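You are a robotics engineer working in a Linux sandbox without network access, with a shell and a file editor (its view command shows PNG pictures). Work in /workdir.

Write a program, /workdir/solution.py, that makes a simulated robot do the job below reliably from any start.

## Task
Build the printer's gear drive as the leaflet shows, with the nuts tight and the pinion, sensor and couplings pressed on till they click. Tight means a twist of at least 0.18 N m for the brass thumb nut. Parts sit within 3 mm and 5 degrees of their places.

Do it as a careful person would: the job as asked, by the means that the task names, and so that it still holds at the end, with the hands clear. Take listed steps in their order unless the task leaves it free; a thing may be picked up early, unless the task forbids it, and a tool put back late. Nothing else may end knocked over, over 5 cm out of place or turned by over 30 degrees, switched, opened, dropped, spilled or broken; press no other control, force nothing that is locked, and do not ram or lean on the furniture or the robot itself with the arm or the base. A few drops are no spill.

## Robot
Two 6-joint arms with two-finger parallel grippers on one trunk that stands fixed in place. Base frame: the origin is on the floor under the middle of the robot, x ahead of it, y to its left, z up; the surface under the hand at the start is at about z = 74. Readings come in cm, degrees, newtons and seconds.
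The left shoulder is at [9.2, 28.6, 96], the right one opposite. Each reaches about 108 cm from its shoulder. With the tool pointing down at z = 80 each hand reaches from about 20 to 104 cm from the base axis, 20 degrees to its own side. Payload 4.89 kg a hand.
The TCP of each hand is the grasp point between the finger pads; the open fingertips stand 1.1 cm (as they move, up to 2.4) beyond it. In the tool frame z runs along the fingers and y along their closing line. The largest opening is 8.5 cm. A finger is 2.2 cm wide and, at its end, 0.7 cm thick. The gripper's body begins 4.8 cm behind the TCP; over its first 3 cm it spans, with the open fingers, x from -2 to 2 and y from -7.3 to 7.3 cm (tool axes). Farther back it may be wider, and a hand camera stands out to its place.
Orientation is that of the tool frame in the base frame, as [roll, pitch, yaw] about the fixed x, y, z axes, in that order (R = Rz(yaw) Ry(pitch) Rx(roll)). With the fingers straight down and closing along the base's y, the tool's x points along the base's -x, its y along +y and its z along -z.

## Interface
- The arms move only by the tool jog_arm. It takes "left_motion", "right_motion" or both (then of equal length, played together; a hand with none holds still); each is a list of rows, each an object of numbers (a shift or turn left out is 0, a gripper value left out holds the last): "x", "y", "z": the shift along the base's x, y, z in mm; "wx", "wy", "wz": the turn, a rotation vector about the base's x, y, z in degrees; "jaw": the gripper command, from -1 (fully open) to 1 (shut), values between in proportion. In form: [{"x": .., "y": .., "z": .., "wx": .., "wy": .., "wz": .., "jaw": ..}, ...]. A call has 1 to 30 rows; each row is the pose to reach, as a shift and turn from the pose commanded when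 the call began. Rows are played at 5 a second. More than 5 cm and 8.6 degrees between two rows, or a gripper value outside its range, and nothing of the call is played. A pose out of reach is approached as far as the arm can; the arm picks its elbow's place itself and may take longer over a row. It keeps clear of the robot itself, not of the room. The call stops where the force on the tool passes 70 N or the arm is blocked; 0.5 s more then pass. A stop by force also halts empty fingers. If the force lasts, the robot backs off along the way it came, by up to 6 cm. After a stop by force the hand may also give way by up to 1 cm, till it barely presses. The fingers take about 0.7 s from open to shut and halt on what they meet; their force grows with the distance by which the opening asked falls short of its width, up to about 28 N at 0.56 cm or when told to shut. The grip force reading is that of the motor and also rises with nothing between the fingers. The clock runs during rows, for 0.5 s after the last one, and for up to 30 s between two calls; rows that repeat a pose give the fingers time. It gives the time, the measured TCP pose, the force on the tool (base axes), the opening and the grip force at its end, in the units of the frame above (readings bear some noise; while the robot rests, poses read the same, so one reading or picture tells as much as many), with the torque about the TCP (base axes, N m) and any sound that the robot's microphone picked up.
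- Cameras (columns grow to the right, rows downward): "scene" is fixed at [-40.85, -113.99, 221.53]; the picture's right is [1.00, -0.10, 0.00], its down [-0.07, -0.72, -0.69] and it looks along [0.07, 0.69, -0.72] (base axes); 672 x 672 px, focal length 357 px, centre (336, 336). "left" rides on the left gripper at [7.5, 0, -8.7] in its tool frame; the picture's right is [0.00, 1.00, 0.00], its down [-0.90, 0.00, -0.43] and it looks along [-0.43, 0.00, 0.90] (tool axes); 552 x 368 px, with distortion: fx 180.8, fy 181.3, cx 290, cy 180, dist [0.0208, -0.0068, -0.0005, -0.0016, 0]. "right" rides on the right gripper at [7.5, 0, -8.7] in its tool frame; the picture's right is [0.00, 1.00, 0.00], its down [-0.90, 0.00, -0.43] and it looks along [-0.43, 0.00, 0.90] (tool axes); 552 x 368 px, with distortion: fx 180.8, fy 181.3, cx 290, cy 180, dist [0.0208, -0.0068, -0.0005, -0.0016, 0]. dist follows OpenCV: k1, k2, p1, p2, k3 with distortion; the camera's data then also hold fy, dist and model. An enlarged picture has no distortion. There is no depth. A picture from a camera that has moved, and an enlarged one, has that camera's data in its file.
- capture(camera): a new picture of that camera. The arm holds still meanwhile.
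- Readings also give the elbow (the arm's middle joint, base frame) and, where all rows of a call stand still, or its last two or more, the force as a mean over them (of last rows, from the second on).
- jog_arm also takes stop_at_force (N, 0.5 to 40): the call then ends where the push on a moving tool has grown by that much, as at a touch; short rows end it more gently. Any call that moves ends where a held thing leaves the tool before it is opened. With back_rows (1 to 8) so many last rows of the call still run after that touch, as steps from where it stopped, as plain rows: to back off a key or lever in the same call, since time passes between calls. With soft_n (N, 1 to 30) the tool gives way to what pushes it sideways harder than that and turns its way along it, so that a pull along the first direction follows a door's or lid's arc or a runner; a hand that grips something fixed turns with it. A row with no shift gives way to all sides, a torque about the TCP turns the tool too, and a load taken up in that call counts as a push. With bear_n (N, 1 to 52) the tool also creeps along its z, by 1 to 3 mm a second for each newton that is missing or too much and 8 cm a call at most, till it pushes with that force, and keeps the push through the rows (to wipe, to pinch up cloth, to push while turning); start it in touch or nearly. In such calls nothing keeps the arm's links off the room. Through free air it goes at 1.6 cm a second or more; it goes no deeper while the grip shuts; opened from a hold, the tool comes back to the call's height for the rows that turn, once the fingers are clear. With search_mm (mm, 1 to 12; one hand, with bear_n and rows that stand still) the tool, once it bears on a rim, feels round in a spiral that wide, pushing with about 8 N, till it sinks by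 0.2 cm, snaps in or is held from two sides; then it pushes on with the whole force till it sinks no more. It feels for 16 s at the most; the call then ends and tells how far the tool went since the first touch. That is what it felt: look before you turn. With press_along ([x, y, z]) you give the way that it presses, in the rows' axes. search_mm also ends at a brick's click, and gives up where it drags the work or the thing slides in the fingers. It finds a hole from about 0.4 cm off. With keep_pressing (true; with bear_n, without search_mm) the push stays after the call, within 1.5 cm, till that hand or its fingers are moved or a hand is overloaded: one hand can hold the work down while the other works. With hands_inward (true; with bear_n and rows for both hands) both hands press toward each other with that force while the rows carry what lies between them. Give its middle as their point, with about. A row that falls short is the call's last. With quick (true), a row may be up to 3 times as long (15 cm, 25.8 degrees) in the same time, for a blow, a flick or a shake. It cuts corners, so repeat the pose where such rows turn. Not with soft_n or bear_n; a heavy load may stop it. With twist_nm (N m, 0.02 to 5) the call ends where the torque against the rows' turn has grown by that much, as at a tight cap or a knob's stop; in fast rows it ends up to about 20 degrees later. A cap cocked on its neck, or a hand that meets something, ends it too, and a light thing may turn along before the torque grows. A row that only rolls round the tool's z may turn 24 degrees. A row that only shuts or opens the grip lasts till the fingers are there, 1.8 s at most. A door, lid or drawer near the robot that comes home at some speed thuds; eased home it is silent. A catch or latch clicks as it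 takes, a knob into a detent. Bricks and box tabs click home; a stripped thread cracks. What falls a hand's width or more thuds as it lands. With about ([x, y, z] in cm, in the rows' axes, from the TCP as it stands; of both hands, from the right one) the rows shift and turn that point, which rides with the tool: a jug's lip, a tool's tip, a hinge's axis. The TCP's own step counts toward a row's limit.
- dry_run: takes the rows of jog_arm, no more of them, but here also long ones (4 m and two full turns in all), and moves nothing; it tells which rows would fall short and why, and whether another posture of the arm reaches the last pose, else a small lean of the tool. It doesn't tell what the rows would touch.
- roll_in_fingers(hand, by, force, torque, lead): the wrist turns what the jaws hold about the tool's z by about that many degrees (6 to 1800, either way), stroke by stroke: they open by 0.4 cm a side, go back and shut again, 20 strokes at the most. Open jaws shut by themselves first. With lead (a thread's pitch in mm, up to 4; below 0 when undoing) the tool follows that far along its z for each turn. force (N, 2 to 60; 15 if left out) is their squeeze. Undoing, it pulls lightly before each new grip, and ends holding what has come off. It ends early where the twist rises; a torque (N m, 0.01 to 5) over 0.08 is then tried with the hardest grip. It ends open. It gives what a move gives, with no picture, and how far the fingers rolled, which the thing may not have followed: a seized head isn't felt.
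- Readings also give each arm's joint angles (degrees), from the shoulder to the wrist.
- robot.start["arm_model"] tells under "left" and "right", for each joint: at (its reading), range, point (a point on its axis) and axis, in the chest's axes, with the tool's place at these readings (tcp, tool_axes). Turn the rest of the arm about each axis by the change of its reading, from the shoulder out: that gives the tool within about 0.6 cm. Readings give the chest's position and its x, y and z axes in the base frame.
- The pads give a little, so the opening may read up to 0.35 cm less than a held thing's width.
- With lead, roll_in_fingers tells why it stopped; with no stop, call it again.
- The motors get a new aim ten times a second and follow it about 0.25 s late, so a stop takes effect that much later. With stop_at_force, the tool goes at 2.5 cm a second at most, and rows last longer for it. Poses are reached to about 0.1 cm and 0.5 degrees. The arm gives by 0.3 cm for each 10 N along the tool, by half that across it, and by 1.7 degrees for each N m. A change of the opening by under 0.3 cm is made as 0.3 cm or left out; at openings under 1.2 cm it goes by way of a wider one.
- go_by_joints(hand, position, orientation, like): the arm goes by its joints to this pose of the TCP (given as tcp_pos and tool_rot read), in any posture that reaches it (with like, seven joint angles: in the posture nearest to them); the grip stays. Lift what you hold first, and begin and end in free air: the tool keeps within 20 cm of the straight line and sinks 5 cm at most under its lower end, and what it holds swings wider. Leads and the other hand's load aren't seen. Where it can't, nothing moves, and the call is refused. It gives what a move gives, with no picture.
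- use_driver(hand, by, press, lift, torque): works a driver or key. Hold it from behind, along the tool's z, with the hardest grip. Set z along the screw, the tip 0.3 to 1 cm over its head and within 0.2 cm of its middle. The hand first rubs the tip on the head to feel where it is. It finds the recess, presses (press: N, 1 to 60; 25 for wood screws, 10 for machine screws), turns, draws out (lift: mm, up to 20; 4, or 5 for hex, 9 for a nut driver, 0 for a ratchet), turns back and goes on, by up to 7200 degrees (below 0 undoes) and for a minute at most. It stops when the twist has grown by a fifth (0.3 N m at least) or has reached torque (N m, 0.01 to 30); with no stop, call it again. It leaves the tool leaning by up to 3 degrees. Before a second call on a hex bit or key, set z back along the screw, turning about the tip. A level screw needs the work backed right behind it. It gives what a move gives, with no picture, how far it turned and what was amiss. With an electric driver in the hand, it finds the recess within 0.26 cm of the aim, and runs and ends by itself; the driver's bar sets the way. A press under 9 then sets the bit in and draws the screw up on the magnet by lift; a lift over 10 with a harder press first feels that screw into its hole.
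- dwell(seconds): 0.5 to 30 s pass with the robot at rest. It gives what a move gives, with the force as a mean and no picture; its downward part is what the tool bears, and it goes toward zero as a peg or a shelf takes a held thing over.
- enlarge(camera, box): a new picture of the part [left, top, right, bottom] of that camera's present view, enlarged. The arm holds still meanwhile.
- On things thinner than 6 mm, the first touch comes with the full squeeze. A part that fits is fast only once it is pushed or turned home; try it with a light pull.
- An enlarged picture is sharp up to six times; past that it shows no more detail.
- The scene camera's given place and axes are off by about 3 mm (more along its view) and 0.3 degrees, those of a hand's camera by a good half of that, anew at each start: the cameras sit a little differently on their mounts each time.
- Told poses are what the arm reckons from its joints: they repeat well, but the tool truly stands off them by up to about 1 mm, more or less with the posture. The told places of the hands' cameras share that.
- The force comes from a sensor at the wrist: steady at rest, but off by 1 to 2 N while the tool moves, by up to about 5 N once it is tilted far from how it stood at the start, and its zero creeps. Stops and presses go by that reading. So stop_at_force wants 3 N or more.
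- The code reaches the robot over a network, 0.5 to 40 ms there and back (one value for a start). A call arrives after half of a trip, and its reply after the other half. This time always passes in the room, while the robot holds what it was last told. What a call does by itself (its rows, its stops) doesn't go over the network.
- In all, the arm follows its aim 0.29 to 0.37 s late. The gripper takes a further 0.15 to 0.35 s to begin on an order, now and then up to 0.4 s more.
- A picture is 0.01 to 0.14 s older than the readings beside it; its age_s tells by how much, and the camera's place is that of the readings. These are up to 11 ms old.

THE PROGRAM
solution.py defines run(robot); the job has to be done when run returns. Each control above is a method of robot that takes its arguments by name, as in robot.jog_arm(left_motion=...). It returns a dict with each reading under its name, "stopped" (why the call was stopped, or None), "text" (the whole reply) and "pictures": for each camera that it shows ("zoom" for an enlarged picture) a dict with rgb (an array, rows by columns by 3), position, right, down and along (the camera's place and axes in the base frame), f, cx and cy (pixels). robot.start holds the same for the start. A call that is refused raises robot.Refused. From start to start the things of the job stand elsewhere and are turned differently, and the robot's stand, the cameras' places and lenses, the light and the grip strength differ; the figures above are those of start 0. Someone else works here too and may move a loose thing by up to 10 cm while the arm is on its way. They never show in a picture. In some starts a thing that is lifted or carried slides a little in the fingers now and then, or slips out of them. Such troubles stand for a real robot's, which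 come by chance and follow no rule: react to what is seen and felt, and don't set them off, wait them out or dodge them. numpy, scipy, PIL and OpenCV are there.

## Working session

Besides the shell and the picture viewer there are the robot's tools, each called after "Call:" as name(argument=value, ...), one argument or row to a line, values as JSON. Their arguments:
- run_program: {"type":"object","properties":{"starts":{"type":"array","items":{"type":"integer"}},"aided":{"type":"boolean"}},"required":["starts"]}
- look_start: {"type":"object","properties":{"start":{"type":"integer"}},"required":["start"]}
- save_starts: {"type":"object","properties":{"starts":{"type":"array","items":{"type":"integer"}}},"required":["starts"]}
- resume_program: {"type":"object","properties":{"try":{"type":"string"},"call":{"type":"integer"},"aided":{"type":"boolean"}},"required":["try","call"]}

Start 0 reads:
time_s: 0.0
left_tcp_pos: [48.83, 38.25, 107.72]
left_tool_rot: [180.0, 0.0, 180.0]
left_force: [0.0, 0.0, 0.0]
left_torque: [0.0, 0.0, 0.0]
left_width: 8.53
left_grip_force: 0.1
left_joint angles: [-13.2, -10.8, 0.0, 109.3, 98.5, 90.0, -13.2]
left_elbow: [-1.59, 39.52, 137.8]
right_tcp_pos: [55.74, -5.98, 104.31]
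right_tool_rot: [180.0, 0.0, -180.0]
right_force: [0.0, 0.0, 0.0]
right_torque: [0.0, 0.0, 0.0]
right_width: 8.53
right_grip_force: 0.1
right_joint angles: [23.3, 15.9, 0.0, 86.5, 102.4, 90.0, 23.3]
right_elbow: [16.38, -36.8, 136.88]
chest position: [0.01, -0.0, 95.99]
chest axes: [[1.0, 0.0, 0.0], [0.0, 1.0, 0.0], [0.0, 0.0, 1.0]]
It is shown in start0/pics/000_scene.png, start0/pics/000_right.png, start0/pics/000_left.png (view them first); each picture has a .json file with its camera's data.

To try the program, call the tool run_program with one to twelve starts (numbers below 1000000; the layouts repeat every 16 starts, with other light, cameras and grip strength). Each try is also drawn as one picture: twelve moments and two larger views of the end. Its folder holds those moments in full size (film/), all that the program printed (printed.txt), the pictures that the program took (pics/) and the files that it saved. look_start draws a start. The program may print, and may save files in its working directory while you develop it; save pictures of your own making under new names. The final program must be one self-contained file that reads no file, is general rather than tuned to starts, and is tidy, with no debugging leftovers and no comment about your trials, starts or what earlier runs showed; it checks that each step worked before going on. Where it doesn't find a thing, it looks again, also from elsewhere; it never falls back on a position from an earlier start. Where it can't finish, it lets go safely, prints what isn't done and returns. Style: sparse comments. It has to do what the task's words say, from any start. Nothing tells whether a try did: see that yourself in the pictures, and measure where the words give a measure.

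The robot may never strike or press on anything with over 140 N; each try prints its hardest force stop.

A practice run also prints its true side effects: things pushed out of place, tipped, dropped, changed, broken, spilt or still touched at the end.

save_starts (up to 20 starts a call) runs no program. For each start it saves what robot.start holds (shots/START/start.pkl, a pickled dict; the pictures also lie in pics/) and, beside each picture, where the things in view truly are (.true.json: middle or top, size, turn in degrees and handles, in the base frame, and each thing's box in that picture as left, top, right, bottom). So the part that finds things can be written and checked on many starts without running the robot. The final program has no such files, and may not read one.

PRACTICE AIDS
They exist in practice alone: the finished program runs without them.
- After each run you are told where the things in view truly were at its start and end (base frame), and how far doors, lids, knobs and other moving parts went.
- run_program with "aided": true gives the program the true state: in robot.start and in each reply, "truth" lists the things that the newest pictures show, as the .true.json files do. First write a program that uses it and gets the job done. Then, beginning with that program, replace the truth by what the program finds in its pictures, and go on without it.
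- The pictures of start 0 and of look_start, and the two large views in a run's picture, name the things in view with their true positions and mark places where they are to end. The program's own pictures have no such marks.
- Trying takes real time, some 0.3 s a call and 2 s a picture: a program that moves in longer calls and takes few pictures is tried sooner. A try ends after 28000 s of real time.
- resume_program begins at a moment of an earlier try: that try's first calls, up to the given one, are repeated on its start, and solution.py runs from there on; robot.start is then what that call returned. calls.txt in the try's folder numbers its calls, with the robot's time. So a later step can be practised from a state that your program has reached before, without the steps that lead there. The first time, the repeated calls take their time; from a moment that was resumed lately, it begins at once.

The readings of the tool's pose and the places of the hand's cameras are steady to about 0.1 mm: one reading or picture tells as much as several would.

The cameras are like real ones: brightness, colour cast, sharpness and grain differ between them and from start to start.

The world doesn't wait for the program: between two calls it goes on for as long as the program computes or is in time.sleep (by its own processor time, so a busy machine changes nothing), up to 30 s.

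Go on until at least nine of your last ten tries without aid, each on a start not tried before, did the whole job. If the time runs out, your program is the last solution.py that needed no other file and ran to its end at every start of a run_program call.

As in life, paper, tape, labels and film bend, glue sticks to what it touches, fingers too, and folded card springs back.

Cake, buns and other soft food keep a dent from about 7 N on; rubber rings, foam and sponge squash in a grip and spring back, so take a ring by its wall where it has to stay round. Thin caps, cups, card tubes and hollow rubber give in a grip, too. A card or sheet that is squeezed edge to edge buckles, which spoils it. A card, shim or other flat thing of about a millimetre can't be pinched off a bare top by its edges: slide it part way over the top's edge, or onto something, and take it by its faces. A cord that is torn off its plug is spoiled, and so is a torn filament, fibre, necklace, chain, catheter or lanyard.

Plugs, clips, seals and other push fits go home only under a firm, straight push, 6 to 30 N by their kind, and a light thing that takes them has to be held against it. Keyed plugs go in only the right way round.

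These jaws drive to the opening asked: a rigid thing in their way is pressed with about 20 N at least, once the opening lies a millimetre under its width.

```bash
cd /workdir; ls -laR . | head -50; for f in start0/pics/*.json; do echo $f; cat $f; echo; done; nproc; free -g; python3 -c "import cv2, scipy, numpy, sys; print(cv2.__version__, scipy.__version__, numpy.__version__, sys.version)"
```

```text
.:
total 16
drwxr-xr-x  4 agent agent 4096 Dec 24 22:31 .
drwxr-xr-x 22 root  root  4096 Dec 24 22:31 ..
drwxr-xr-x  2 agent agent 4096 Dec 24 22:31 pics
drwxr-xr-x  3 agent agent 4096 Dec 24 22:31 start0

./pics:
total 8
drwxr-xr-x 2 agent agent 4096 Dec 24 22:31 .
drwxr-xr-x 4 agent agent 4096 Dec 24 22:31 ..

./start0:
total 12
drwxr-xr-x 3 agent agent 4096 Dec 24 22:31 .
drwxr-xr-x 4 agent agent 4096 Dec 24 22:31 ..
drwxr-xr-x 2 agent agent 4096 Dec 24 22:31 pics

./start0/pics:
total 1104
drwxr-xr-x 2 agent agent   4096 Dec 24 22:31 .
drwxr-xr-x 3 agent agent   4096 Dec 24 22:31 ..
-rw-r--r-- 1 agent agent    273 Jan  1  1970 000_left.json
-rw-r--r-- 1 agent agent 262677 Jan  1  1970 000_left.png
-rw-r--r-- 1 agent agent    274 Jan  1  1970 000_right.json
-rw-r--r-- 1 agent agent 290750 Jan  1  1970 000_right.png
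-rw-r--r-- 1 agent agent    198 Jan  1  1970 000_scene.json
-rw-r--r-- 1 agent agent 551141 Jan  1  1970 000_scene.png
start0/pics/000_left.json
{"position": [41.43, 38.2, 116.41], "right": [0.0003, 1.0, -0.0016], "down": [0.9022, 0.0004, 0.4315], "along": [0.4315, -0.0016, -0.9022], "f": 180.8, "cx": 290.0, "cy": 180.0, "fy": 181.3, "dist": [0.0208, -0.0068, -0.0005, -0.0016, 0], "model": "radial", "age_s": 0.042}
start0/pics/000_right.json
{"position": [48.18, -5.99, 112.98], "right": [-0.0002, 1.0, -0.0019], "down": [0.9021, 0.001, 0.4314], "along": [0.4314, -0.0016, -0.9021], "f": 180.8, "cx": 290.0, "cy": 180.0, "fy": 181.3, "dist": [0.0208, -0.0068, -0.0005, -0.0016, 0], "model": "radial", "age_s": 0.022}
start0/pics/000_scene.json
{"position": [-40.85, -113.99, 221.53], "right": [0.9952, -0.0981, 0.0], "down": [-0.071, -0.7202, -0.6901], "along": [0.0677, 0.6868, -0.7237], "f": 356.6, "cx": 336.0, "cy": 336.0, "age_s": 0.075}
2
               total        used        free      shared  buff/cache   available
Mem:               3           0           3           0           0           3
Swap:              0           0           0
4.12.0 1.16.1 2.3.5 3.13.15 (main, Aug  5 2026, 12:25:43) [GCC 15.3.0]
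```

View /workdir/start0/pics/000_scene.png

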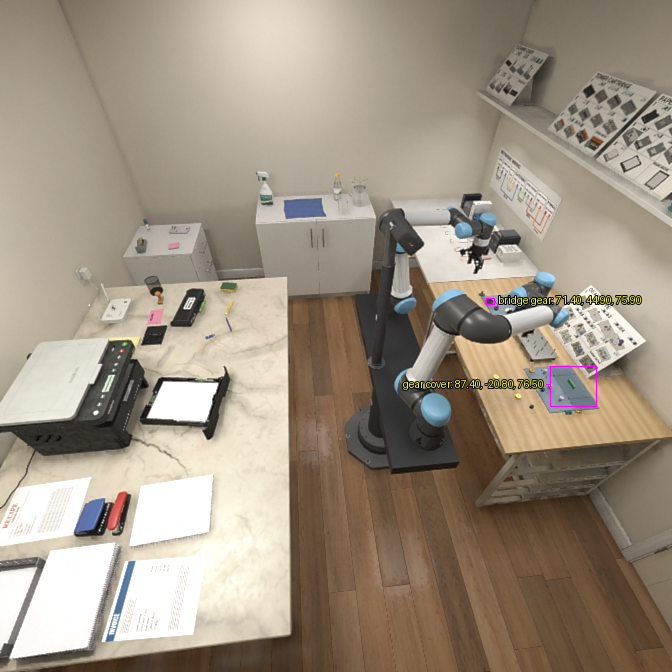

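View /workdir/start0/pics/000_right.png

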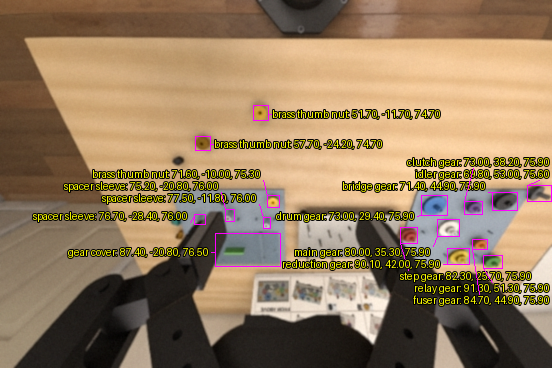

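View /workdir/start0/pics/000_left.png

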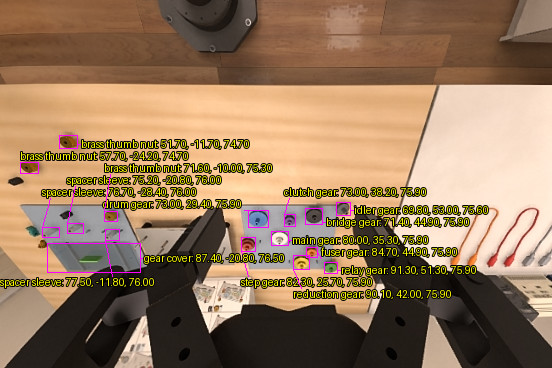

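Call:
save_starts(
  starts=[0,1,2,3,4,5,6,7,8,9,10,11,12,13,14,15],
)

```text
shots/0: start.pkl, pics/000_scene.true.json, pics/000_right.true.json, pics/000_left.true.json
shots/1: start.pkl, pics/000_scene.true.json, pics/000_right.true.json, pics/000_left.true.json
shots/2: start.pkl, pics/000_scene.true.json, pics/000_right.true.json, pics/000_left.true.json
shots/3: start.pkl, pics/000_scene.true.json, pics/000_right.true.json, pics/000_left.true.json
shots/4: start.pkl, pics/000_scene.true.json, pics/000_right.true.json, pics/000_left.true.json
shots/5: start.pkl, pics/000_scene.true.json, pics/000_right.true.json, pics/000_left.true.json
shots/6: start.pkl, pics/000_scene.true.json, pics/000_right.true.json, pics/000_left.true.json
shots/7: start.pkl, pics/000_scene.true.json, pics/000_right.true.json, pics/000_left.true.json
shots/8: start.pkl, pics/000_scene.true.json, pics/000_right.true.json, pics/000_left.true.json
shots/9: start.pkl, pics/000_scene.true.json, pics/000_right.true.json, pics/000_left.true.json
shots/10: start.pkl, pics/000_scene.true.json, pics/000_right.true.json, pics/000_left.true.json
shots/11: start.pkl, pics/000_scene.true.json, pics/000_right.true.json, pics/000_left.true.json
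shots/12: start.pkl, pics/000_scene.true.json, pics/000_right.true.json, pics/000_left.true.json
shots/13: start.pkl, pics/000_scene.true.json, pics/000_right.true.json, pics/000_left.true.json
shots/14: start.pkl, pics/000_scene.true.json, pics/000_right.true.json, pics/000_left.true.json
shots/15: start.pkl, pics/000_scene.true.json, pics/000_right.true.json, pics/000_left.true.json
```

Call:
look_start(
  start=1,
)

```text
time_s: 0.0
left_tcp_pos: [62.21, 24.15, 100.9]
left_tool_rot: [-180.0, -0.1, -180.0]
left_force: [0.0, 0.0, 0.0]
left_torque: [0.0, 0.0, 0.0]
left_width: 8.53
left_grip_force: 0.1
left_joint angles: [4.5, 13.9, 0.0, 94.2, 108.0, 89.9, 4.5]
left_elbow: [16.1, 40.49, 137.3]
right_tcp_pos: [58.28, -30.89, 104.03]
right_tool_rot: [180.0, 0.0, -180.0]
right_force: [0.0, 0.0, 0.0]
right_torque: [0.0, 0.0, 0.0]
right_width: 8.53
right_grip_force: 0.0
right_joint angles: [-2.5, 5.2, 0.0, 99.8, 105.0, 90.0, -2.6]
right_elbow: [9.9, -41.5, 138.31]
chest position: [-0.01, -0.01, 95.98]
chest axes: [[1.0, 0.0, 0.0], [0.0, 1.0, 0.0], [0.0, 0.0, 1.0]]
pictures: runs/002_start1/pics/000_scene.png, runs/002_start1/pics/000_right.png, runs/002_start1/pics/000_left.png
```

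```bash
cd /workdir; for f in shots/0/pics/*.true.json; do echo $f; cat $f; echo; done; python3 -c "
import pickle
d=pickle.load(open('shots/0/start.pkl','rb'))
for k,v in d.items():
    if k=='pictures':
        for c,p in v.items(): print(c,{a:(b.shape if hasattr(b,'shape') and b.size>10 else b) for a,b in p.items()})
    else: print(k,v)
"
```

```text
shots/0/pics/000_left.true.json
{"time_s": 0.0, "things": [{"name": "main gear", "centre": [80.0, 35.3, 75.9], "size": [4.7, 4.7, 2.7], "yaw": 99.0, "tilt": 0, "foot_top_z": [74.6, 77.3], "box": [271, 231, 288, 245]}, {"name": "bridge gear", "centre": [71.4, 44.9, 75.9], "size": [4.3, 4.3, 2.7], "yaw": -163.0, "tilt": 0, "foot_top_z": [74.6, 77.3], "box": [305, 208, 322, 224]}, {"name": "step gear", "centre": [82.3, 25.7, 75.9], "size": [3.9, 3.9, 2.7], "yaw": 82.0, "tilt": 0, "foot_top_z": [74.6, 77.3], "box": [241, 237, 255, 251]}, {"name": "drum gear", "centre": [73.0, 29.4, 75.9], "size": [5.1, 5.1, 2.7], "yaw": -90.0, "tilt": 0, "foot_top_z": [74.6, 77.3], "box": [248, 210, 268, 227]}, {"name": "idler gear", "centre": [69.8, 53.0, 75.6], "size": [3.5, 3.5, 2.7], "yaw": 83.0, "tilt": 13, "foot_top_z": [73.9, 77.4], "box": [336, 202, 350, 215]}, {"name": "reduction gear", "centre": [90.1, 42.0, 75.9], "size": [4.7, 4.7, 2.7], "yaw": -93.0, "tilt": 0, "foot_top_z": [74.6, 77.3], "box": [293, 255, 309, 269]}, {"name": "relay gear", "centre": [91.3, 51.3, 75.9], "size": [3.9, 3.9, 2.7], "yaw": 54.0, "tilt": 0, "foot_top_z": [74.6, 77.3], "box": [324, 262, 337, 273]}, {"name": "fuser gear", "centre": [84.7, 44.9, 75.9], "size": [2.9, 2.9, 2.7], "yaw": 8.0, "tilt": 0, "foot_top_z": [74.6, 77.3], "box": [306, 247, 317, 257]}, {"name": "clutch gear", "centre": [73.0, 38.2, 75.9], "size": [2.7, 2.7, 2.7], "yaw": -90.0, "tilt":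 0, "foot_top_z": [74.6, 77.3], "box": [284, 214, 295, 226]}, {"name": "gear cover", "centre": [87.4, -20.8, 76.5], "size": [23.6, 12.0, 2.3], "yaw": -90.0, "tilt": 0, "foot_top_z": [75.4, 77.7], "handles": [[86.3, -20.8, 76.9]], "box": [47, 243, 141, 272]}, {"name": "spacer sleeve", "centre": [76.7, -28.4, 76.0], "size": [1.4, 1.4, 2.8], "yaw": 38.0, "tilt": 0, "foot_top_z": [74.6, 77.4], "box": [42, 227, 59, 237]}, {"name": "spacer sleeve", "centre": [77.5, -11.8, 76.0], "size": [1.4, 1.4, 2.8], "yaw": 71.0, "tilt": 0, "foot_top_z": [74.6, 77.4], "box": [105, 229, 119, 240]}, {"name": "spacer sleeve", "centre": [75.2, -20.8, 76.0], "size": [1.4, 1.4, 2.8], "yaw": -127.0, "tilt": 0, "foot_top_z": [74.6, 77.4], "box": [67, 223, 83, 233]}, {"name": "brass thumb nut", "centre": [71.6, -10.0, 75.3], "size": [2.6, 2.6, 1.5], "yaw": -90.0, "tilt": 0, "foot_top_z": [74.6, 76.1], "box": [104, 211, 117, 221]}, {"name": "brass thumb nut", "centre": [51.7, -11.7, 74.7], "size": [2.6, 2.6, 1.5], "yaw": 169.0, "tilt": 0, "foot_top_z": [74.0, 75.5], "box": [59, 135, 77, 148]}, {"name": "brass thumb nut", "centre": [57.7, -24.2, 74.7], "size": [2.6, 2.6, 1.5], "yaw": 70.0, "tilt": 0, "foot_top_z": [74.0, 75.5], "box": [20, 162, 38, 173]}]}
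shots/0/pics/000_right.true.json
{"time_s": 0.0, "things": [{"name": "main gear", "centre": [80.0, 35.3, 75.9], "size": [4.7, 4.7, 2.7], "yaw": 99.0, "tilt": 0, "foot_top_z": [74.6, 77.3], "box": [437, 219, 459, 236]}, {"name": "bridge gear", "centre": [71.4, 44.9, 75.9], "size": [4.3, 4.3, 2.7], "yaw": -163.0, "tilt": 0, "foot_top_z": [74.6, 77.3], "box": [492, 192, 517, 210]}, {"name": "step gear", "centre": [82.3, 25.7, 75.9], "size": [3.9, 3.9, 2.7], "yaw": 82.0, "tilt": 0, "foot_top_z": [74.6, 77.3], "box": [400, 227, 417, 243]}, {"name": "drum gear", "centre": [73.0, 29.4, 75.9], "size": [5.1, 5.1, 2.7], "yaw": -90.0, "tilt": 0, "foot_top_z": [74.6, 77.3], "box": [421, 195, 447, 215]}, {"name": "idler gear", "centre": [69.8, 53.0, 75.6], "size": [3.5, 3.5, 2.7], "yaw": 83.0, "tilt": 13, "foot_top_z": [73.9, 77.4], "box": [527, 185, 551, 201]}, {"name": "reduction gear", "centre": [90.1, 42.0, 75.9], "size": [4.7, 4.7, 2.7], "yaw": -93.0, "tilt": 0, "foot_top_z": [74.6, 77.3], "box": [447, 248, 469, 264]}, {"name": "relay gear", "centre": [91.3, 51.3, 75.9], "size": [3.9, 3.9, 2.7], "yaw": 54.0, "tilt": 0, "foot_top_z": [74.6, 77.3], "box": [483, 255, 502, 268]}, {"name": "fuser gear", "centre": [84.7, 44.9, 75.9], "size": [2.9, 2.9, 2.7], "yaw": 8.0, "tilt": 0, "foot_top_z": [74.6, 77.3], "box": [472, 239, 487, 249]}, {"name": "clutch gear", "centre": [73.0, 38.2, 75.9], "size": [2.7, 2.7, 2.7], "yaw": -90.0, "tilt": 0, "foot_top_z": [74.6, 77.3], "box": [464, 201, 482, 214]}, {"name": "gear cover", "centre": [87.4, -20.8, 76.5], "size": [23.6, 12.0, 2.3], "yaw": -90.0, "tilt": 0, "foot_top_z": [75.4, 77.7], "handles": [[86.3, -20.8, 76.9]], "box": [215, 233, 280, 266]}, {"name": "spacer sleeve", "centre": [76.7, -28.4, 76.0], "size": [1.4, 1.4, 2.8], "yaw": 38.0,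 "tilt": 0, "foot_top_z": [74.6, 77.4], "box": [194, 214, 205, 224]}, {"name": "spacer sleeve", "centre": [77.5, -11.8, 76.0], "size": [1.4, 1.4, 2.8], "yaw": 71.0, "tilt": 0, "foot_top_z": [74.6, 77.4], "box": [263, 217, 270, 228]}, {"name": "spacer sleeve", "centre": [75.2, -20.8, 76.0], "size": [1.4, 1.4, 2.8], "yaw": -127.0, "tilt": 0, "foot_top_z": [74.6, 77.4], "box": [225, 209, 234, 221]}, {"name": "brass thumb nut", "centre": [71.6, -10.0, 75.3], "size": [2.6, 2.6, 1.5], "yaw": -90.0, "tilt": 0, "foot_top_z": [74.6, 76.1], "box": [267, 195, 279, 207]}, {"name": "brass thumb nut", "centre": [51.7, -11.7, 74.7], "size": [2.6, 2.6, 1.5], "yaw": 169.0, "tilt": 0, "foot_top_z": [74.0, 75.5], "box": [253, 105, 268, 120]}, {"name": "brass thumb nut", "centre": [57.7, -24.2, 74.7], "size": [2.6, 2.6, 1.5], "yaw": 70.0, "tilt": 0, "foot_top_z": [74.0, 75.5], "box": [195, 136, 210, 150]}]}
shots/0/pics/000_scene.true.json
{"time_s": 0.0, "things": [{"name": "main gear", "centre": [80.0, 35.3, 75.9], "size": [4.7, 4.7, 2.7], "yaw": 99.0, "tilt": 0, "foot_top_z": [74.6, 77.3]}, {"name": "bridge gear", "centre": [71.4, 44.9, 75.9], "size": [4.3, 4.3, 2.7], "yaw": -163.0, "tilt": 0, "foot_top_z": [74.6, 77.3], "box": [486, 298, 494, 304]}, {"name": "step gear", "centre": [82.3, 25.7, 75.9], "size": [3.9, 3.9, 2.7], "yaw": 82.0, "tilt": 0, "foot_top_z": [74.6, 77.3]}, {"name": "drum gear", "centre": [73.0, 29.4, 75.9], "size": [5.1, 5.1, 2.7], "yaw": -90.0, "tilt": 0, "foot_top_z": [74.6, 77.3]}, {"name": "idler gear", "centre": [69.8, 53.0, 75.6], "size": [3.5, 3.5, 2.7], "yaw": 83.0, "tilt": 13, "foot_top_z": [73.9, 77.4]}, {"name": "reduction gear", "centre": [90.1, 42.0, 75.9], "size": [4.7, 4.7, 2.7], "yaw": -93.0, "tilt": 0, "foot_top_z": [74.6, 77.3]}, {"name": "relay gear",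 "centre": [91.3, 51.3, 75.9], "size": [3.9, 3.9, 2.7], "yaw": 54.0, "tilt": 0, "foot_top_z": [74.6, 77.3]}, {"name": "fuser gear", "centre": [84.7, 44.9, 75.9], "size": [2.9, 2.9, 2.7], "yaw": 8.0, "tilt": 0, "foot_top_z": [74.6, 77.3]}, {"name": "clutch gear", "centre": [73.0, 38.2, 75.9], "size": [2.7, 2.7, 2.7], "yaw": -90.0, "tilt": 0, "foot_top_z": [74.6, 77.3]}, {"name": "gear cover", "centre": [87.4, -20.8, 76.5], "size": [23.6, 12.0, 2.3], "yaw": -90.0, "tilt": 0, "foot_top_z": [75.4, 77.7], "handles": [[86.3, -20.8, 76.9]], "box": [552, 366, 597, 406]}, {"name": "spacer sleeve", "centre": [76.7, -28.4, 76.0], "size": [1.4, 1.4, 2.8], "yaw": 38.0, "tilt": 0, "foot_top_z": [74.6, 77.4]}, {"name": "spacer sleeve", "centre": [77.5, -11.8, 76.0], "size": [1.4, 1.4, 2.8], "yaw": 71.0, "tilt": 0, "foot_top_z": [74.6, 77.4]}, {"name": "spacer sleeve", "centre": [75.2, -20.8, 76.0], "size": [1.4, 1.4, 2.8], "yaw": -127.0, "tilt": 0, "foot_top_z": [74.6, 77.4]}, {"name": "brass thumb nut", "centre": [71.6, -10.0, 75.3], "size": [2.6, 2.6, 1.5], "yaw": -90.0, "tilt": 0, "foot_top_z": [74.6, 76.1]}, {"name": "brass thumb nut", "centre": [51.7, -11.7, 74.7], "size": [2.6, 2.6, 1.5], "yaw": 169.0, "tilt": 0, "foot_top_z": [74.0, 75.5]}, {"name": "brass thumb nut", "centre": [57.7, -24.2, 74.7], "size": [2.6, 2.6, 1.5], "yaw": 70.0, "tilt": 0, "foot_top_z": [74.0, 75.5]}]}
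stopped None
text time_s: 0.0
left_tcp_pos: [48.83, 38.25, 107.72]
left_tool_rot: [180.0, 0.0, 180.0]
left_force: [0.0, 0.0, 0.0]
left_torque: [0.0, 0.0, 0.0]
left_width: 8.53
left_grip_force: 0.1
left_joint angles: [-13.2, -10.8, 0.0, 109.3, 98.5, 90.0, -13.2]
left_elbow: [-1.59, 39.52, 137.8]
right_tcp_pos: [55.74, -5.98, 104.31]
right_tool_rot: [180.0, 0.0, -180.0]
right_force: [0.0, 0.0, 0.0]
right_torque: [0.0, 0.0, 0.0]
right_width: 8.53
right_grip_force: 0.1
right_joint angles: [23.3, 15.9, 0.0, 86.5, 102.4, 90.0, 23.3]
right_elbow: [16.38, -36.8, 136.88]
chest position: [0.01, -0.0, 95.99]
chest axes: [[1.0, 0.0, 0.0], [0.0, 1.0, 0.0], [0.0, 0.0, 1.0]]
time_s 0.0
left_tcp_pos [48.83, 38.25, 107.72]
left_tool_rot [180.0, 0.0, 180.0]
left_force [0.0, 0.0, 0.0]
left_torque [0.0, 0.0, 0.0]
left_width 8.53
left_grip_force 0.1
left_joint angles [-13.2, -10.8, 0.0, 109.3, 98.5, 90.0, -13.2]
left_elbow [-1.59, 39.52, 137.8]
right_tcp_pos [55.74, -5.98, 104.31]
right_tool_rot [180.0, 0.0, -180.0]
right_force [0.0, 0.0, 0.0]
right_torque [0.0, 0.0, 0.0]
right_width 8.53
right_grip_force 0.1
right_joint angles [23.3, 15.9, 0.0, 86.5, 102.4, 90.0, 23.3]
right_elbow [16.38, -36.8, 136.88]
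chest position [0.01, -0.0, 95.99]
chest axes [[1.0, 0.0, 0.0], [0.0, 1.0, 0.0], [0.0, 0.0, 1.0]]
scene {'position': array([ -40.85, -113.99,  221.53]), 'right': array([ 0.9952, -0.0981,  0.    ]), 'down': array([-0.071 , -0.7202, -0.6901]), 'along': array([ 0.0677,  0.6868, -0.7237]), 'f': 356.6, 'cx': 336.0, 'cy': 336.0, 'age_s': 0.075, 'rgb': (672, 672, 3)}
right {'position': array([ 48.18,  -5.99, 112.98]), 'right': array([-2.0e-04,  1.0e+00, -1.9e-03]), 'down': array([0.9021, 0.001 , 0.4314]), 'along': array([ 0.4314, -0.0016, -0.9021]), 'f': 180.8, 'cx': 290.0, 'cy': 180.0, 'fy': 181.3, 'dist': array([ 0.0208, -0.0068, -0.0005, -0.0016,  0.    ]), 'model': 'radial', 'age_s': 0.022, 'rgb': (368, 552, 3)}
left {'position': array([ 41.43,  38.2 , 116.41]), 'right': array([ 3.0e-04,  1.0e+00, -1.6e-03]), 'down': array([9.022e-01, 4.000e-04, 4.315e-01]), 'along': array([ 0.4315, -0.0016, -0.9022]), 'f': 180.8, 'cx': 290.0, 'cy': 180.0, 'fy': 181.3, 'dist': array([ 0.0208, -0.0068, -0.0005, -0.0016,  0.    ]), 'model': 'radial', 'age_s': 0.042, 'rgb': (368, 552, 3)}
arm_model {'left': {'at': [-13.2, -10.77, 0.0, 109.29, 98.55, 89.98, -13.22], 'range': [[-170.0, 170.0], [-95.0, 112.0], [0.0, 0.0], [2.0, 164.0], [-66.0, 273.0], [-170.0, 170.0], [-175.0, 175.0]], 'point': [[6.0, 42.0, 0.0], [9.15, 28.56, 0.0], [9.15, 28.56, 0.0], [-1.57, 39.51, 41.75], [36.17, 48.36, 35.94], [39.07, 35.99, 35.94], [48.81, 38.27, 25.95]], 'axis': [[0.0, 0.0, -1.0], [-0.2283, 0.9736, 0.0], [0.0, 0.0, 0.0], [-0.2283, 0.9736, 0.0], [0.2283, -0.9736, 0.0], [0.9736, 0.2283, 0.0005], [-0.0005, 0.0002, 1.0]], 'slides': [False, False, False, False, False, False, False], 'tcp': [48.82, 38.27, 11.74], 'tool_axes': [[-1.0, 0.0003, -0.0005], [0.0003, 1.0, -0.0002], [0.0005, -0.0002, -1.0]]}, 'right': {'at':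 [23.31, 15.89, 0.0, 86.48, 102.39, 90.02, 23.31], 'range': [[-170.0, 170.0], [-95.0, 112.0], [0.0, 0.0], [2.0, 164.0], [-66.0, 273.0], [-170.0, 170.0], [-175.0, 175.0]], 'point': [[6.0, -42.0, 0.0], [0.54, -29.33, 0.0], [0.54, -29.33, 0.0], [16.41, -36.75, 40.88], [51.57, -21.6, 32.49], [46.55, -9.94, 32.49], [55.74, -5.98, 22.49]], 'axis': [[0.0, 0.0, 1.0], [-0.3957, 0.9184, 0.0], [0.0, 0.0, 0.0], [-0.3957, 0.9184, 0.0], [0.3957, -0.9184, 0.0], [-0.9184, -0.3957, -0.0004], [0.0006, -0.0002, -1.0]], 'slides': [False, False, False, False, False, False, False], 'tcp': [55.75, -5.99, 8.28], 'tool_axes': [[-1.0, 0.0, -0.0006], [0.0, 1.0, -0.0002], [0.0006, -0.0002, -1.0]]}}
```

View /workdir/runs/002_start1/pics/000_scene.png

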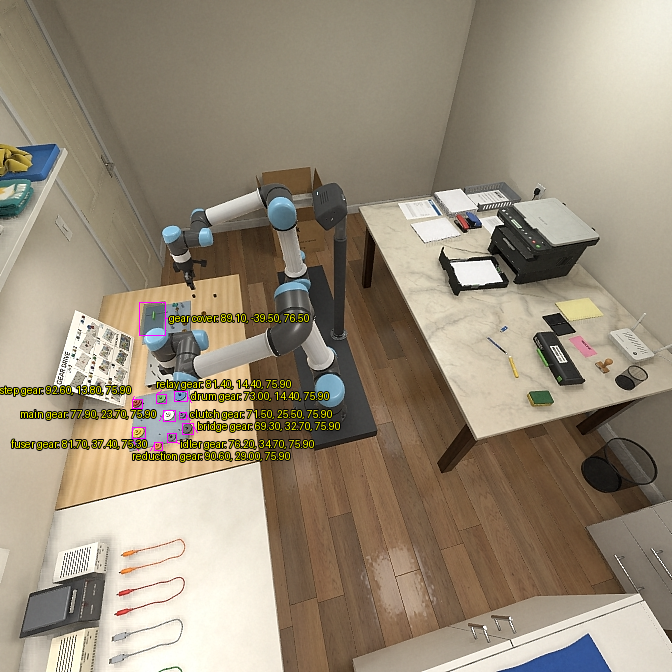

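```bash
cd /workdir; mkdir -p tmp; python3 -c "
import pickle, numpy as np, cv2, json
ims=[]
for s in range(16):
    d=pickle.load(open(f'shots/{s}/start.pkl','rb'))
    im=np.hstack([d['pictures']['right']['rgb'][80:330],d['pictures']['left']['rgb'][80:330]])[:,:,::-1].copy()
    cv2.putText(im,str(s),(5,25),0,1,(0,0,255),2)
    ims.append(im)
    th={}
    for c in ['scene','left','right']:
        for t in json.load(open(f'shots/{s}/pics/000_{c}.true.json'))['things']:
            th[(t['name'],tuple(t['centre']))]=t
    print(s,d['left_tcp_pos'],d['right_tcp_pos'],d['pictures']['left']['f'],d['pictures']['left']['rgb'].shape)
    print('  ','; '.join(f\"{t['name']} {t['centre']} {t['size'][0]} y{t['yaw']:.0f} t{t['tilt']}\" for t in th.values()))
cv2.imwrite('tmp/m0.png',np.vstack(ims[:6]))
cv2.imwrite('tmp/m1.png',np.vstack(ims[6:11]))
cv2.imwrite('tmp/m2.png',np.vstack(ims[11:]))
"
```

```text
0 [48.83, 38.25, 107.72] [55.74, -5.98, 104.31] 180.8 (368, 552, 3)
   main gear [80.0, 35.3, 75.9] 4.7 y99 t0; bridge gear [71.4, 44.9, 75.9] 4.3 y-163 t0; step gear [82.3, 25.7, 75.9] 3.9 y82 t0; drum gear [73.0, 29.4, 75.9] 5.1 y-90 t0; idler gear [69.8, 53.0, 75.6] 3.5 y83 t13; reduction gear [90.1, 42.0, 75.9] 4.7 y-93 t0; relay gear [91.3, 51.3, 75.9] 3.9 y54 t0; fuser gear [84.7, 44.9, 75.9] 2.9 y8 t0; clutch gear [73.0, 38.2, 75.9] 2.7 y-90 t0; gear cover [87.4, -20.8, 76.5] 23.6 y-90 t0; spacer sleeve [76.7, -28.4, 76.0] 1.4 y38 t0; spacer sleeve [77.5, -11.8, 76.0] 1.4 y71 t0; spacer sleeve [75.2, -20.8, 76.0] 1.4 y-127 t0; brass thumb nut [71.6, -10.0, 75.3] 2.6 y-90 t0; brass thumb nut [51.7, -11.7, 74.7] 2.6 y169 t0; brass thumb nut [57.7, -24.2, 74.7] 2.6 y70 t0
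1 [62.21, 24.15, 100.9] [58.28, -30.89, 104.03] 180.8 (368, 552, 3)
   main gear [77.9, 23.7, 75.9] 4.7 y-62 t0; bridge gear [69.3, 32.7, 75.9] 4.3 y-118 t0; step gear [92.6, 13.8, 75.9] 3.9 y-110 t0; drum gear [73.0, 14.4, 75.9] 5.1 y-90 t0; idler gear [76.2, 34.7, 75.9] 3.5 y-177 t0; reduction gear [90.6, 29.0, 75.9] 4.7 y64 t0; relay gear [81.4, 14.4, 75.9] 3.9 y-90 t0; fuser gear [81.7, 37.4, 75.3] 2.9 y7 t0; clutch gear [71.5, 25.5, 75.9] 2.7 y127 t0; gear cover [89.1, -39.5, 76.5] 23.6 y-91 t0; spacer sleeve [76.1, -39.6, 76.0] 1.4 y-68 t0; spacer sleeve [73.1, -44.8, 76.0] 1.4 y152 t0; spacer sleeve [78.2, -29.6, 76.0] 1.4 y108 t0; brass thumb nut [71.6, -25.0, 75.3] 2.6 y-90 t0; brass thumb nut [71.6, -30.8, 75.3] 2.6 y-90 t0; brass thumb nut [61.4, -36.4, 74.7] 2.6 y119 t0
2 [59.1, 26.58, 103.95] [66.46, -30.13, 100.28] 180.8 (368, 552, 3)
   main gear [89.2, 22.2, 75.9] 4.7 y-172 t0; bridge gear [74.3, 36.7, 76.0] 4.3 y-74 t8; step gear [89.7, 15.8, 75.9] 3.9 y-179 t0; drum gear [73.0, 19.4, 75.9] 5.1 y-90 t0; idler gear [84.1, 30.8, 75.9] 3.5 y-52 t0; reduction gear [94.6, 30.2, 75.8] 4.7 y70 t14; relay gear [81.2, 16.4, 75.9] 3.9 y-52 t0; fuser gear [82.0, 22.9, 75.9] 2.9 y-24 t0; clutch gear [75.0, 28.5, 75.9] 2.7 y28 t0; gear cover [93.3, -35.5, 76.3] 23.6 y4 t5; spacer sleeve [88.4, -16.1, 74.6] 1.4 y179 t90; spacer sleeve [78.6, -21.3, 76.0] 1.4 y64 t0; spacer sleeve [87.9, -22.9, 76.0] 1.4 y-132 t0; brass thumb nut [71.6, -21.0, 75.3] 2.6 y-89 t0; brass thumb nut [71.7, -26.8, 75.3] 2.6 y-89 t0; brass thumb nut [59.4, -37.6, 74.7] 2.6 y18 t0
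3 [59.6, 38.73, 106.57] [63.04, -16.57, 105.11] 180.8 (368, 552, 3)
   main gear [81.4, 30.9, 75.9] 4.7 y108 t0; bridge gear [69.5, 38.1, 75.9] 4.3 y42 t0; step gear [83.1, 21.4, 75.9] 3.9 y1 t0; drum gear [73.0, 19.4, 75.9] 5.1 y-90 t0; idler gear [93.2, 39.6, 75.9] 3.5 y67 t0; reduction gear [92.8, 21.5, 75.9] 4.7 y74 t0; relay gear [79.2, 37.2, 76.0] 3.9 y-180 t2; clutch gear [69.7, 29.9, 75.9] 2.7 y149 t0; gear cover [87.4, -30.8, 76.5] 23.6 y-90 t0; spacer sleeve [74.3, -30.7, 76.0] 1.4 y-98 t0; spacer sleeve [79.0, -29.8, 76.0] 1.4 y104 t0; spacer sleeve [76.2, -16.5, 75.4] 1.4 y-70 t0; brass thumb nut [71.6, -20.0, 75.3] 2.6 y-90 t0; brass thumb nut [71.6, -25.8, 75.3] 2.6 y-90 t0; brass thumb nut [51.6, -29.8, 74.7] 2.6 y8 t0; drive coupling [62.1, -46.8, 74.7] 1.8 y136 t0
4 [53.2, 30.85, 101.13] [60.51, -11.53, 104.1] 180.8 (368, 552, 3)
   main gear [81.4, 33.2, 75.9] 4.7 y-90 t0; bridge gear [70.5, 41.3, 75.9] 4.3 y93 t0; step gear [90.6, 26.8, 75.9] 3.9 y69 t0; drum gear [73.0, 24.4, 75.9] 5.1 y-90 t0; idler gear [87.6, 39.4, 75.9] 3.5 y118 t0; reduction gear [89.8, 33.2, 75.9] 4.7 y-90 t0; relay gear [78.6, 44.2, 75.9] 3.9 y176 t0; fuser gear [90.9, 46.4, 75.9] 2.9 y-1 t0; clutch gear [74.7, 33.5, 75.9] 2.7 y83 t0; gear cover [88.5, -25.8, 76.5] 23.6 y99 t0; spacer sleeve [75.3, -16.6, 76.0] 1.4 y-54 t0; spacer sleeve [77.7, -41.5, 74.6] 1.4 y-175 t90; spacer sleeve [76.3, -21.4, 76.0] 1.4 y-59 t0; brass thumb nut [71.6, -15.0, 75.3] 2.6 y-90 t0; brass thumb nut [71.6, -20.8, 75.3] 2.6 y-90 t0; brass thumb nut [60.6, -22.0, 74.7] 2.6 y-83 t0
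5 [63.53, 30.32, 99.87] [56.86, -20.85, 102.58] 180.8 (368, 552, 3)
   main gear [78.6, 29.4, 75.9] 4.7 y-8 t0; bridge gear [70.0, 39.6, 75.9] 4.3 y-139 t0; step gear [91.0, 14.8, 75.9] 3.9 y-176 t0; drum gear [73.0, 19.4, 75.9] 5.1 y-90 t0; idler gear [90.7, 34.1, 75.9] 3.5 y-176 t0; reduction gear [89.8, 28.2, 75.9] 4.7 y-90 t0; relay gear [81.8, 22.6, 75.9] 3.9 y33 t0; fuser gear [83.4, 38.8, 75.9] 2.9 y-52 t0; clutch gear [71.2, 25.0, 75.9] 2.7 y174 t0; gear cover [87.4, -30.8, 76.5] 23.6 y-90 t0; spacer sleeve [73.2, -30.2, 76.0] 1.4 y127 t0; spacer sleeve [81.3, -15.0, 74.6] 1.4 y-6 t90; spacer sleeve [78.1, -46.9, 74.6] 1.4 y177 t90; brass thumb nut [71.6, -20.0, 75.3] 2.6 y-90 t0; brass thumb nut [71.6, -25.8, 75.3] 2.6 y-90 t0; brass thumb nut [64.1, -33.9, 74.7] 2.6 y5 t0
6 [50.81, 33.4, 108.73] [60.6, -25.92, 99.66] 180.8 (368, 552, 3)
   main gear [81.8, 39.3, 75.9] 4.7 y-51 t0; bridge gear [72.3, 37.9, 75.9] 4.3 y-173 t0; step gear [89.8, 47.4, 75.8] 3.9 y-150 t16; drum gear [93.2, 25.6, 75.9] 5.1 y-1 t0; idler gear [93.6, 39.8, 75.9] 3.5 y28 t0; reduction gear [71.4, 47.7, 75.7] 4.7 y-101 t11; relay gear [81.4, 24.4, 75.9] 3.9 y-90 t0; fuser gear [78.3, 46.6, 75.9] 2.9 y104 t0; clutch gear [71.9, 30.7, 75.9] 2.7 y-139 t0; gear cover [87.4, -25.8, 76.5] 23.6 y-90 t0; spacer sleeve [76.2, -18.7, 76.0] 1.4 y-5 t0; spacer sleeve [75.7, -25.8, 76.0] 1.4 y166 t0; spacer sleeve [83.3, -40.0, 75.4] 1.4 y-33 t0; brass thumb nut [71.6, -15.0, 75.3] 2.6 y-90 t0; brass thumb nut [60.1, -19.0, 74.7] 2.6 y-129 t0; brass thumb nut [58.0, -29.3, 74.7] 2.6 y-76 t0
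7 [50.23, 35.01, 103.38] [59.46, -17.52, 104.18] 180.8 (368, 552, 3)
   main gear [80.5, 36.3, 75.9] 4.7 y17 t0; bridge gear [69.4, 44.1, 75.9] 4.3 y150 t0; step gear [80.5, 26.8, 75.9] 3.9 y57 t0; drum gear [73.0, 24.4, 75.9] 5.1 y-90 t0; idler gear [80.2, 47.9, 75.7] 3.5 y-88 t13; reduction gear [93.0, 38.1, 75.9] 4.7 y-115 t0; relay gear [93.2, 47.5, 75.3] 3.9 y176 t0; fuser gear [90.0, 30.6, 75.9] 2.9 y65 t0; clutch gear [73.3, 35.3, 75.9] 2.7 y-11 t0; gear cover [93.9, -29.9, 76.3] 23.6 y-3 t6; spacer sleeve [78.8, -24.9, 76.0] 1.4 y-167 t0; spacer sleeve [87.0, -20.8, 76.0] 1.4 y-73 t0; spacer sleeve [78.4, -11.6, 75.4] 1.4 y-158 t0; brass thumb nut [78.3, -35.4, 75.3] 2.6 y-178 t0; brass thumb nut [71.6, -20.8, 75.3] 2.6 y-90 t0; brass thumb nut [51.6, -33.5, 74.7] 2.6 y34 t0
8 [57.3, 21.87, 102.04] [56.76, -23.2, 107.26] 180.8 (368, 552, 3)
   main gear [80.6, 27.8, 75.9] 4.7 y-142 t0; bridge gear [71.3, 35.8, 75.9] 4.3 y44 t0; step gear [83.9, 11.8, 75.9] 3.9 y-173 t0; drum gear [74.3, 15.3, 75.9] 5.1 y-88 t0; idler gear [84.5, 37.6, 75.9] 3.5 y76 t0; reduction gear [93.5, 36.0, 75.9] 4.7 y159 t0; relay gear [82.4, 18.3, 75.9] 3.9 y74 t0; fuser gear [93.3, 14.2, 75.9] 2.9 y47 t0; clutch gear [67.5, 26.1, 75.3] 2.7 y-74 t90; gear cover [87.4, -35.8, 76.5] 23.6 y-90 t0; spacer sleeve [73.0, -30.6, 76.0] 1.4 y-79 t0; spacer sleeve [77.9, -26.9, 76.0] 1.4 y48 t0; spacer sleeve [77.2, -34.2, 76.0] 1.4 y-90 t0; brass thumb nut [75.8, -21.4, 74.8] 2.6 y-171 t4; brass thumb nut [59.3, -31.7, 74.7] 2.6 y0 t0; brass thumb nut [68.0, -47.9, 75.0] 2.6 y162 t30
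9 [52.65, 19.2, 106.3] [55.68, -20.21, 103.68] 180.8 (368, 552, 3)
   main gear [83.2, 37.4, 75.8] 4.7 y-85 t14; bridge gear [72.6, 36.2, 75.9] 4.3 y3 t0; step gear [89.1, 16.6, 75.9] 3.9 y-2 t0; drum gear [73.0, 14.4, 75.9] 5.1 y-90 t0; idler gear [92.5, 32.8, 75.9] 3.5 y-25 t0; reduction gear [92.4, 26.2, 75.9] 4.7 y-104 t0; relay gear [79.8, 15.4, 76.0] 3.9 y80 t6; fuser gear [85.4, 29.3, 75.9] 2.9 y-27 t0; clutch gear [71.5, 21.9, 75.9] 2.7 y5 t0; gear cover [87.4, -35.8, 76.5] 23.6 y-90 t0; spacer sleeve [85.0, -19.7, 74.6] 1.4 y-178 t90; spacer sleeve [74.1, -32.8, 76.0] 1.4 y175 t0; spacer sleeve [79.1, -30.8, 76.0] 1.4 y156 t0; brass thumb nut [78.5, -26.7, 75.3] 2.6 y73 t0; brass thumb nut [70.0, -31.4, 75.3] 2.6 y-16 t0; brass thumb nut [56.6, -36.9, 74.7] 2.6 y28 t0
10 [67.26, 20.52, 100.08] [67.96, -29.51, 100.62] 180.8 (368, 552, 3)
   main gear [86.4, 23.2, 75.9] 4.7 y-90 t0; bridge gear [75.9, 36.0, 75.9] 4.3 y-162 t0; step gear [95.4, 18.9, 75.9] 3.9 y-173 t0; drum gear [78.0, 14.4, 75.9] 5.1 y-90 t0; idler gear [99.4, 28.7, 75.8] 3.5 y48 t21; reduction gear [88.7, 33.8, 75.9] 4.7 y-179 t0; relay gear [88.1, 15.8, 76.0] 3.9 y44 t1; fuser gear [82.3, 38.0, 75.3] 2.9 y161 t49; clutch gear [80.8, 29.1, 75.9] 2.7 y26 t0; gear cover [92.4, -35.8, 76.5] 23.6 y-90 t0; spacer sleeve [80.8, -30.2, 76.0] 1.4 y114 t0; spacer sleeve [79.5, -35.2, 76.0] 1.4 y-177 t0; brass thumb nut [76.6, -25.0, 75.3] 2.6 y-90 t0; brass thumb nut [62.5, -27.1, 74.7] 2.6 y92 t0; brass thumb nut [67.2, -36.6, 74.7] 2.6 y-112 t0; drive coupling [62.6, -32.6, 74.7] 1.8 y-171 t0
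11 [58.06, 46.86, 104.79] [54.16, -14.07, 109.49] 180.8 (368, 552, 3)
   main gear [93.2, 46.4, 75.9] 4.7 y-84 t0; bridge gear [69.0, 46.7, 75.9] 4.3 y163 t0; step gear [82.9, 34.8, 75.9] 3.9 y-9 t0; drum gear [73.0, 29.4, 75.9] 5.1 y-90 t0; idler gear [86.7, 47.6, 75.9] 3.5 y-79 t0; reduction gear [89.8, 38.2, 75.9] 4.7 y-90 t0; relay gear [81.6, 26.8, 75.9] 3.9 y119 t0; fuser gear [87.8, 29.5, 75.9] 2.9 y171 t0; clutch gear [75.6, 40.7, 75.9] 2.7 y16 t0; gear cover [87.4, -20.8, 76.5] 23.6 y-90 t0; spacer sleeve [77.2, -10.0, 76.0] 1.4 y-90 t0; spacer sleeve [77.2, -14.6, 76.0] 1.4 y-90 t0; spacer sleeve [81.2, -6.3, 75.4] 1.4 y-175 t0; brass thumb nut [71.6, -10.0, 75.3] 2.6 y-90 t0; brass thumb nut [71.6, -15.8, 75.3] 2.6 y-90 t0; brass thumb nut [61.3, -19.7, 74.7] 2.6 y-158 t0
12 [51.0, 23.36, 110.58] [53.11, -17.97, 100.39] 180.8 (368, 552, 3)
   main gear [86.1, 34.4, 75.9] 4.7 y171 t0; bridge gear [78.0, 37.0, 75.9] 4.3 y-90 t0; step gear [93.0, 34.4, 75.9] 3.9 y-93 t0; drum gear [78.0, 19.4, 75.9] 5.1 y-90 t0; idler gear [100.1, 38.3, 75.7] 3.5 y174 t13; reduction gear [93.8, 41.4, 75.9] 4.7 y103 t0; relay gear [89.0, 26.3, 75.9] 3.9 y37 t0; fuser gear [85.2, 45.1, 75.3] 2.9 y-162 t133; clutch gear [80.2, 26.7, 75.9] 2.7 y-10 t0; gear cover [92.4, -30.8, 76.5] 23.6 y-90 t0; spacer sleeve [79.0, -32.2, 76.0] 1.4 y90 t0; spacer sleeve [83.1, -27.8, 76.0] 1.4 y-127 t0; spacer sleeve [89.9, -15.0, 74.6] 1.4 y6 t90; brass thumb nut [82.3, -17.9, 75.3] 2.6 y77 t0; brass thumb nut [76.6, -25.8, 75.3] 2.6 y-90 t0; brass thumb nut [61.3, -36.7, 74.7] 2.6 y-114 t0
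13 [57.98, 29.35, 110.3] [64.66, -18.44, 103.68] 180.8 (368, 552, 3)
   main gear [81.4, 28.2, 75.9] 4.7 y-90 t0; bridge gear [71.1, 38.9, 75.9] 4.3 y13 t0; step gear [87.7, 14.9, 75.9] 3.9 y-8 t0; drum gear [73.0, 19.4, 75.9] 5.1 y-90 t0; idler gear [88.7, 43.0, 75.6] 3.5 y-107 t13; reduction gear [92.8, 27.3, 75.9] 4.7 y-104 t0; relay gear [81.4, 19.4, 75.9] 3.9 y-90 t0; fuser gear [86.2, 33.9, 75.9] 2.9 y105 t0; clutch gear [74.9, 28.8, 75.9] 2.7 y20 t0; gear cover [87.4, -30.8, 76.5] 23.6 y-90 t0; spacer sleeve [76.6, -22.7, 76.0] 1.4 y-171 t0; spacer sleeve [75.5, -26.0, 76.0] 1.4 y146 t0; spacer sleeve [74.2, -35.2, 76.0] 1.4 y136 t0; brass thumb nut [71.6, -20.0, 75.3] 2.6 y-90 t0; brass thumb nut [71.6, -25.8, 75.3] 2.6 y-90 t0; brass thumb nut [71.1, -43.1, 75.3] 2.6 y-39 t0
14 [54.21, 14.34, 104.45] [57.22, -31.88, 100.93] 180.8 (368, 552, 3)
   main gear [81.4, 23.2, 75.9] 4.7 y-90 t0; bridge gear [75.0, 33.9, 75.9] 4.3 y12 t0; step gear [88.5, 9.9, 75.9] 3.9 y177 t0; drum gear [73.0, 14.4, 75.9] 5.1 y-90 t0; idler gear [78.9, 14.8, 75.9] 3.5 y88 t0; reduction gear [93.5, 25.2, 75.9] 4.7 y144 t0; relay gear [89.9, 16.0, 76.0] 3.9 y9 t8; fuser gear [99.0, 7.5, 75.3] 2.9 y-164 t131; clutch gear [70.2, 24.7, 75.9] 2.7 y0 t0; gear cover [89.0, -33.3, 76.5] 23.6 y94 t0; spacer sleeve [77.9, -35.9, 76.0] 1.4 y114 t0; spacer sleeve [79.2, -23.5, 76.0] 1.4 y-11 t0; spacer sleeve [76.1, -32.5, 76.0] 1.4 y114 t0; brass thumb nut [71.6, -25.0, 75.3] 2.6 y-90 t0; brass thumb nut [71.6, -30.8, 75.3] 2.6 y-90 t0; brass thumb nut [63.7, -36.8, 74.7] 2.6 y-98 t0
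15 [67.75, 27.13, 101.96] [53.06, -18.04, 108.93] 180.8 (368, 552, 3)
   main gear [81.4, 28.2, 75.9] 4.7 y-90 t0; bridge gear [72.1, 33.8, 75.9] 4.3 y15 t0; step gear [87.6, 17.3, 75.9] 3.9 y-159 t0; drum gear [73.0, 19.4, 75.9] 5.1 y-90 t0; idler gear [94.7, 39.9, 75.8] 3.5 y-120 t17; reduction gear [94.5, 28.0, 75.8] 4.7 y-168 t14; relay gear [68.2, 42.1, 75.3] 3.9 y76 t0; fuser gear [84.9, 41.4, 75.9] 2.9 y155 t0; clutch gear [70.6, 28.1, 75.9] 2.7 y-163 t0; gear cover [87.4, -30.8, 76.5] 23.6 y-90 t0; spacer sleeve [85.1, -16.4, 75.4] 1.4 y-169 t0; spacer sleeve [78.8, -28.5, 76.0] 1.4 y14 t0; brass thumb nut [71.6, -20.0, 75.3] 2.6 y-90 t0; brass thumb nut [71.6, -25.8, 75.3] 2.6 y-90 t0; brass thumb nut [57.2, -32.8, 74.7] 2.6 y-141 t0; drive coupling [72.3, -31.3, 75.3] 1.8 y45 t0
```

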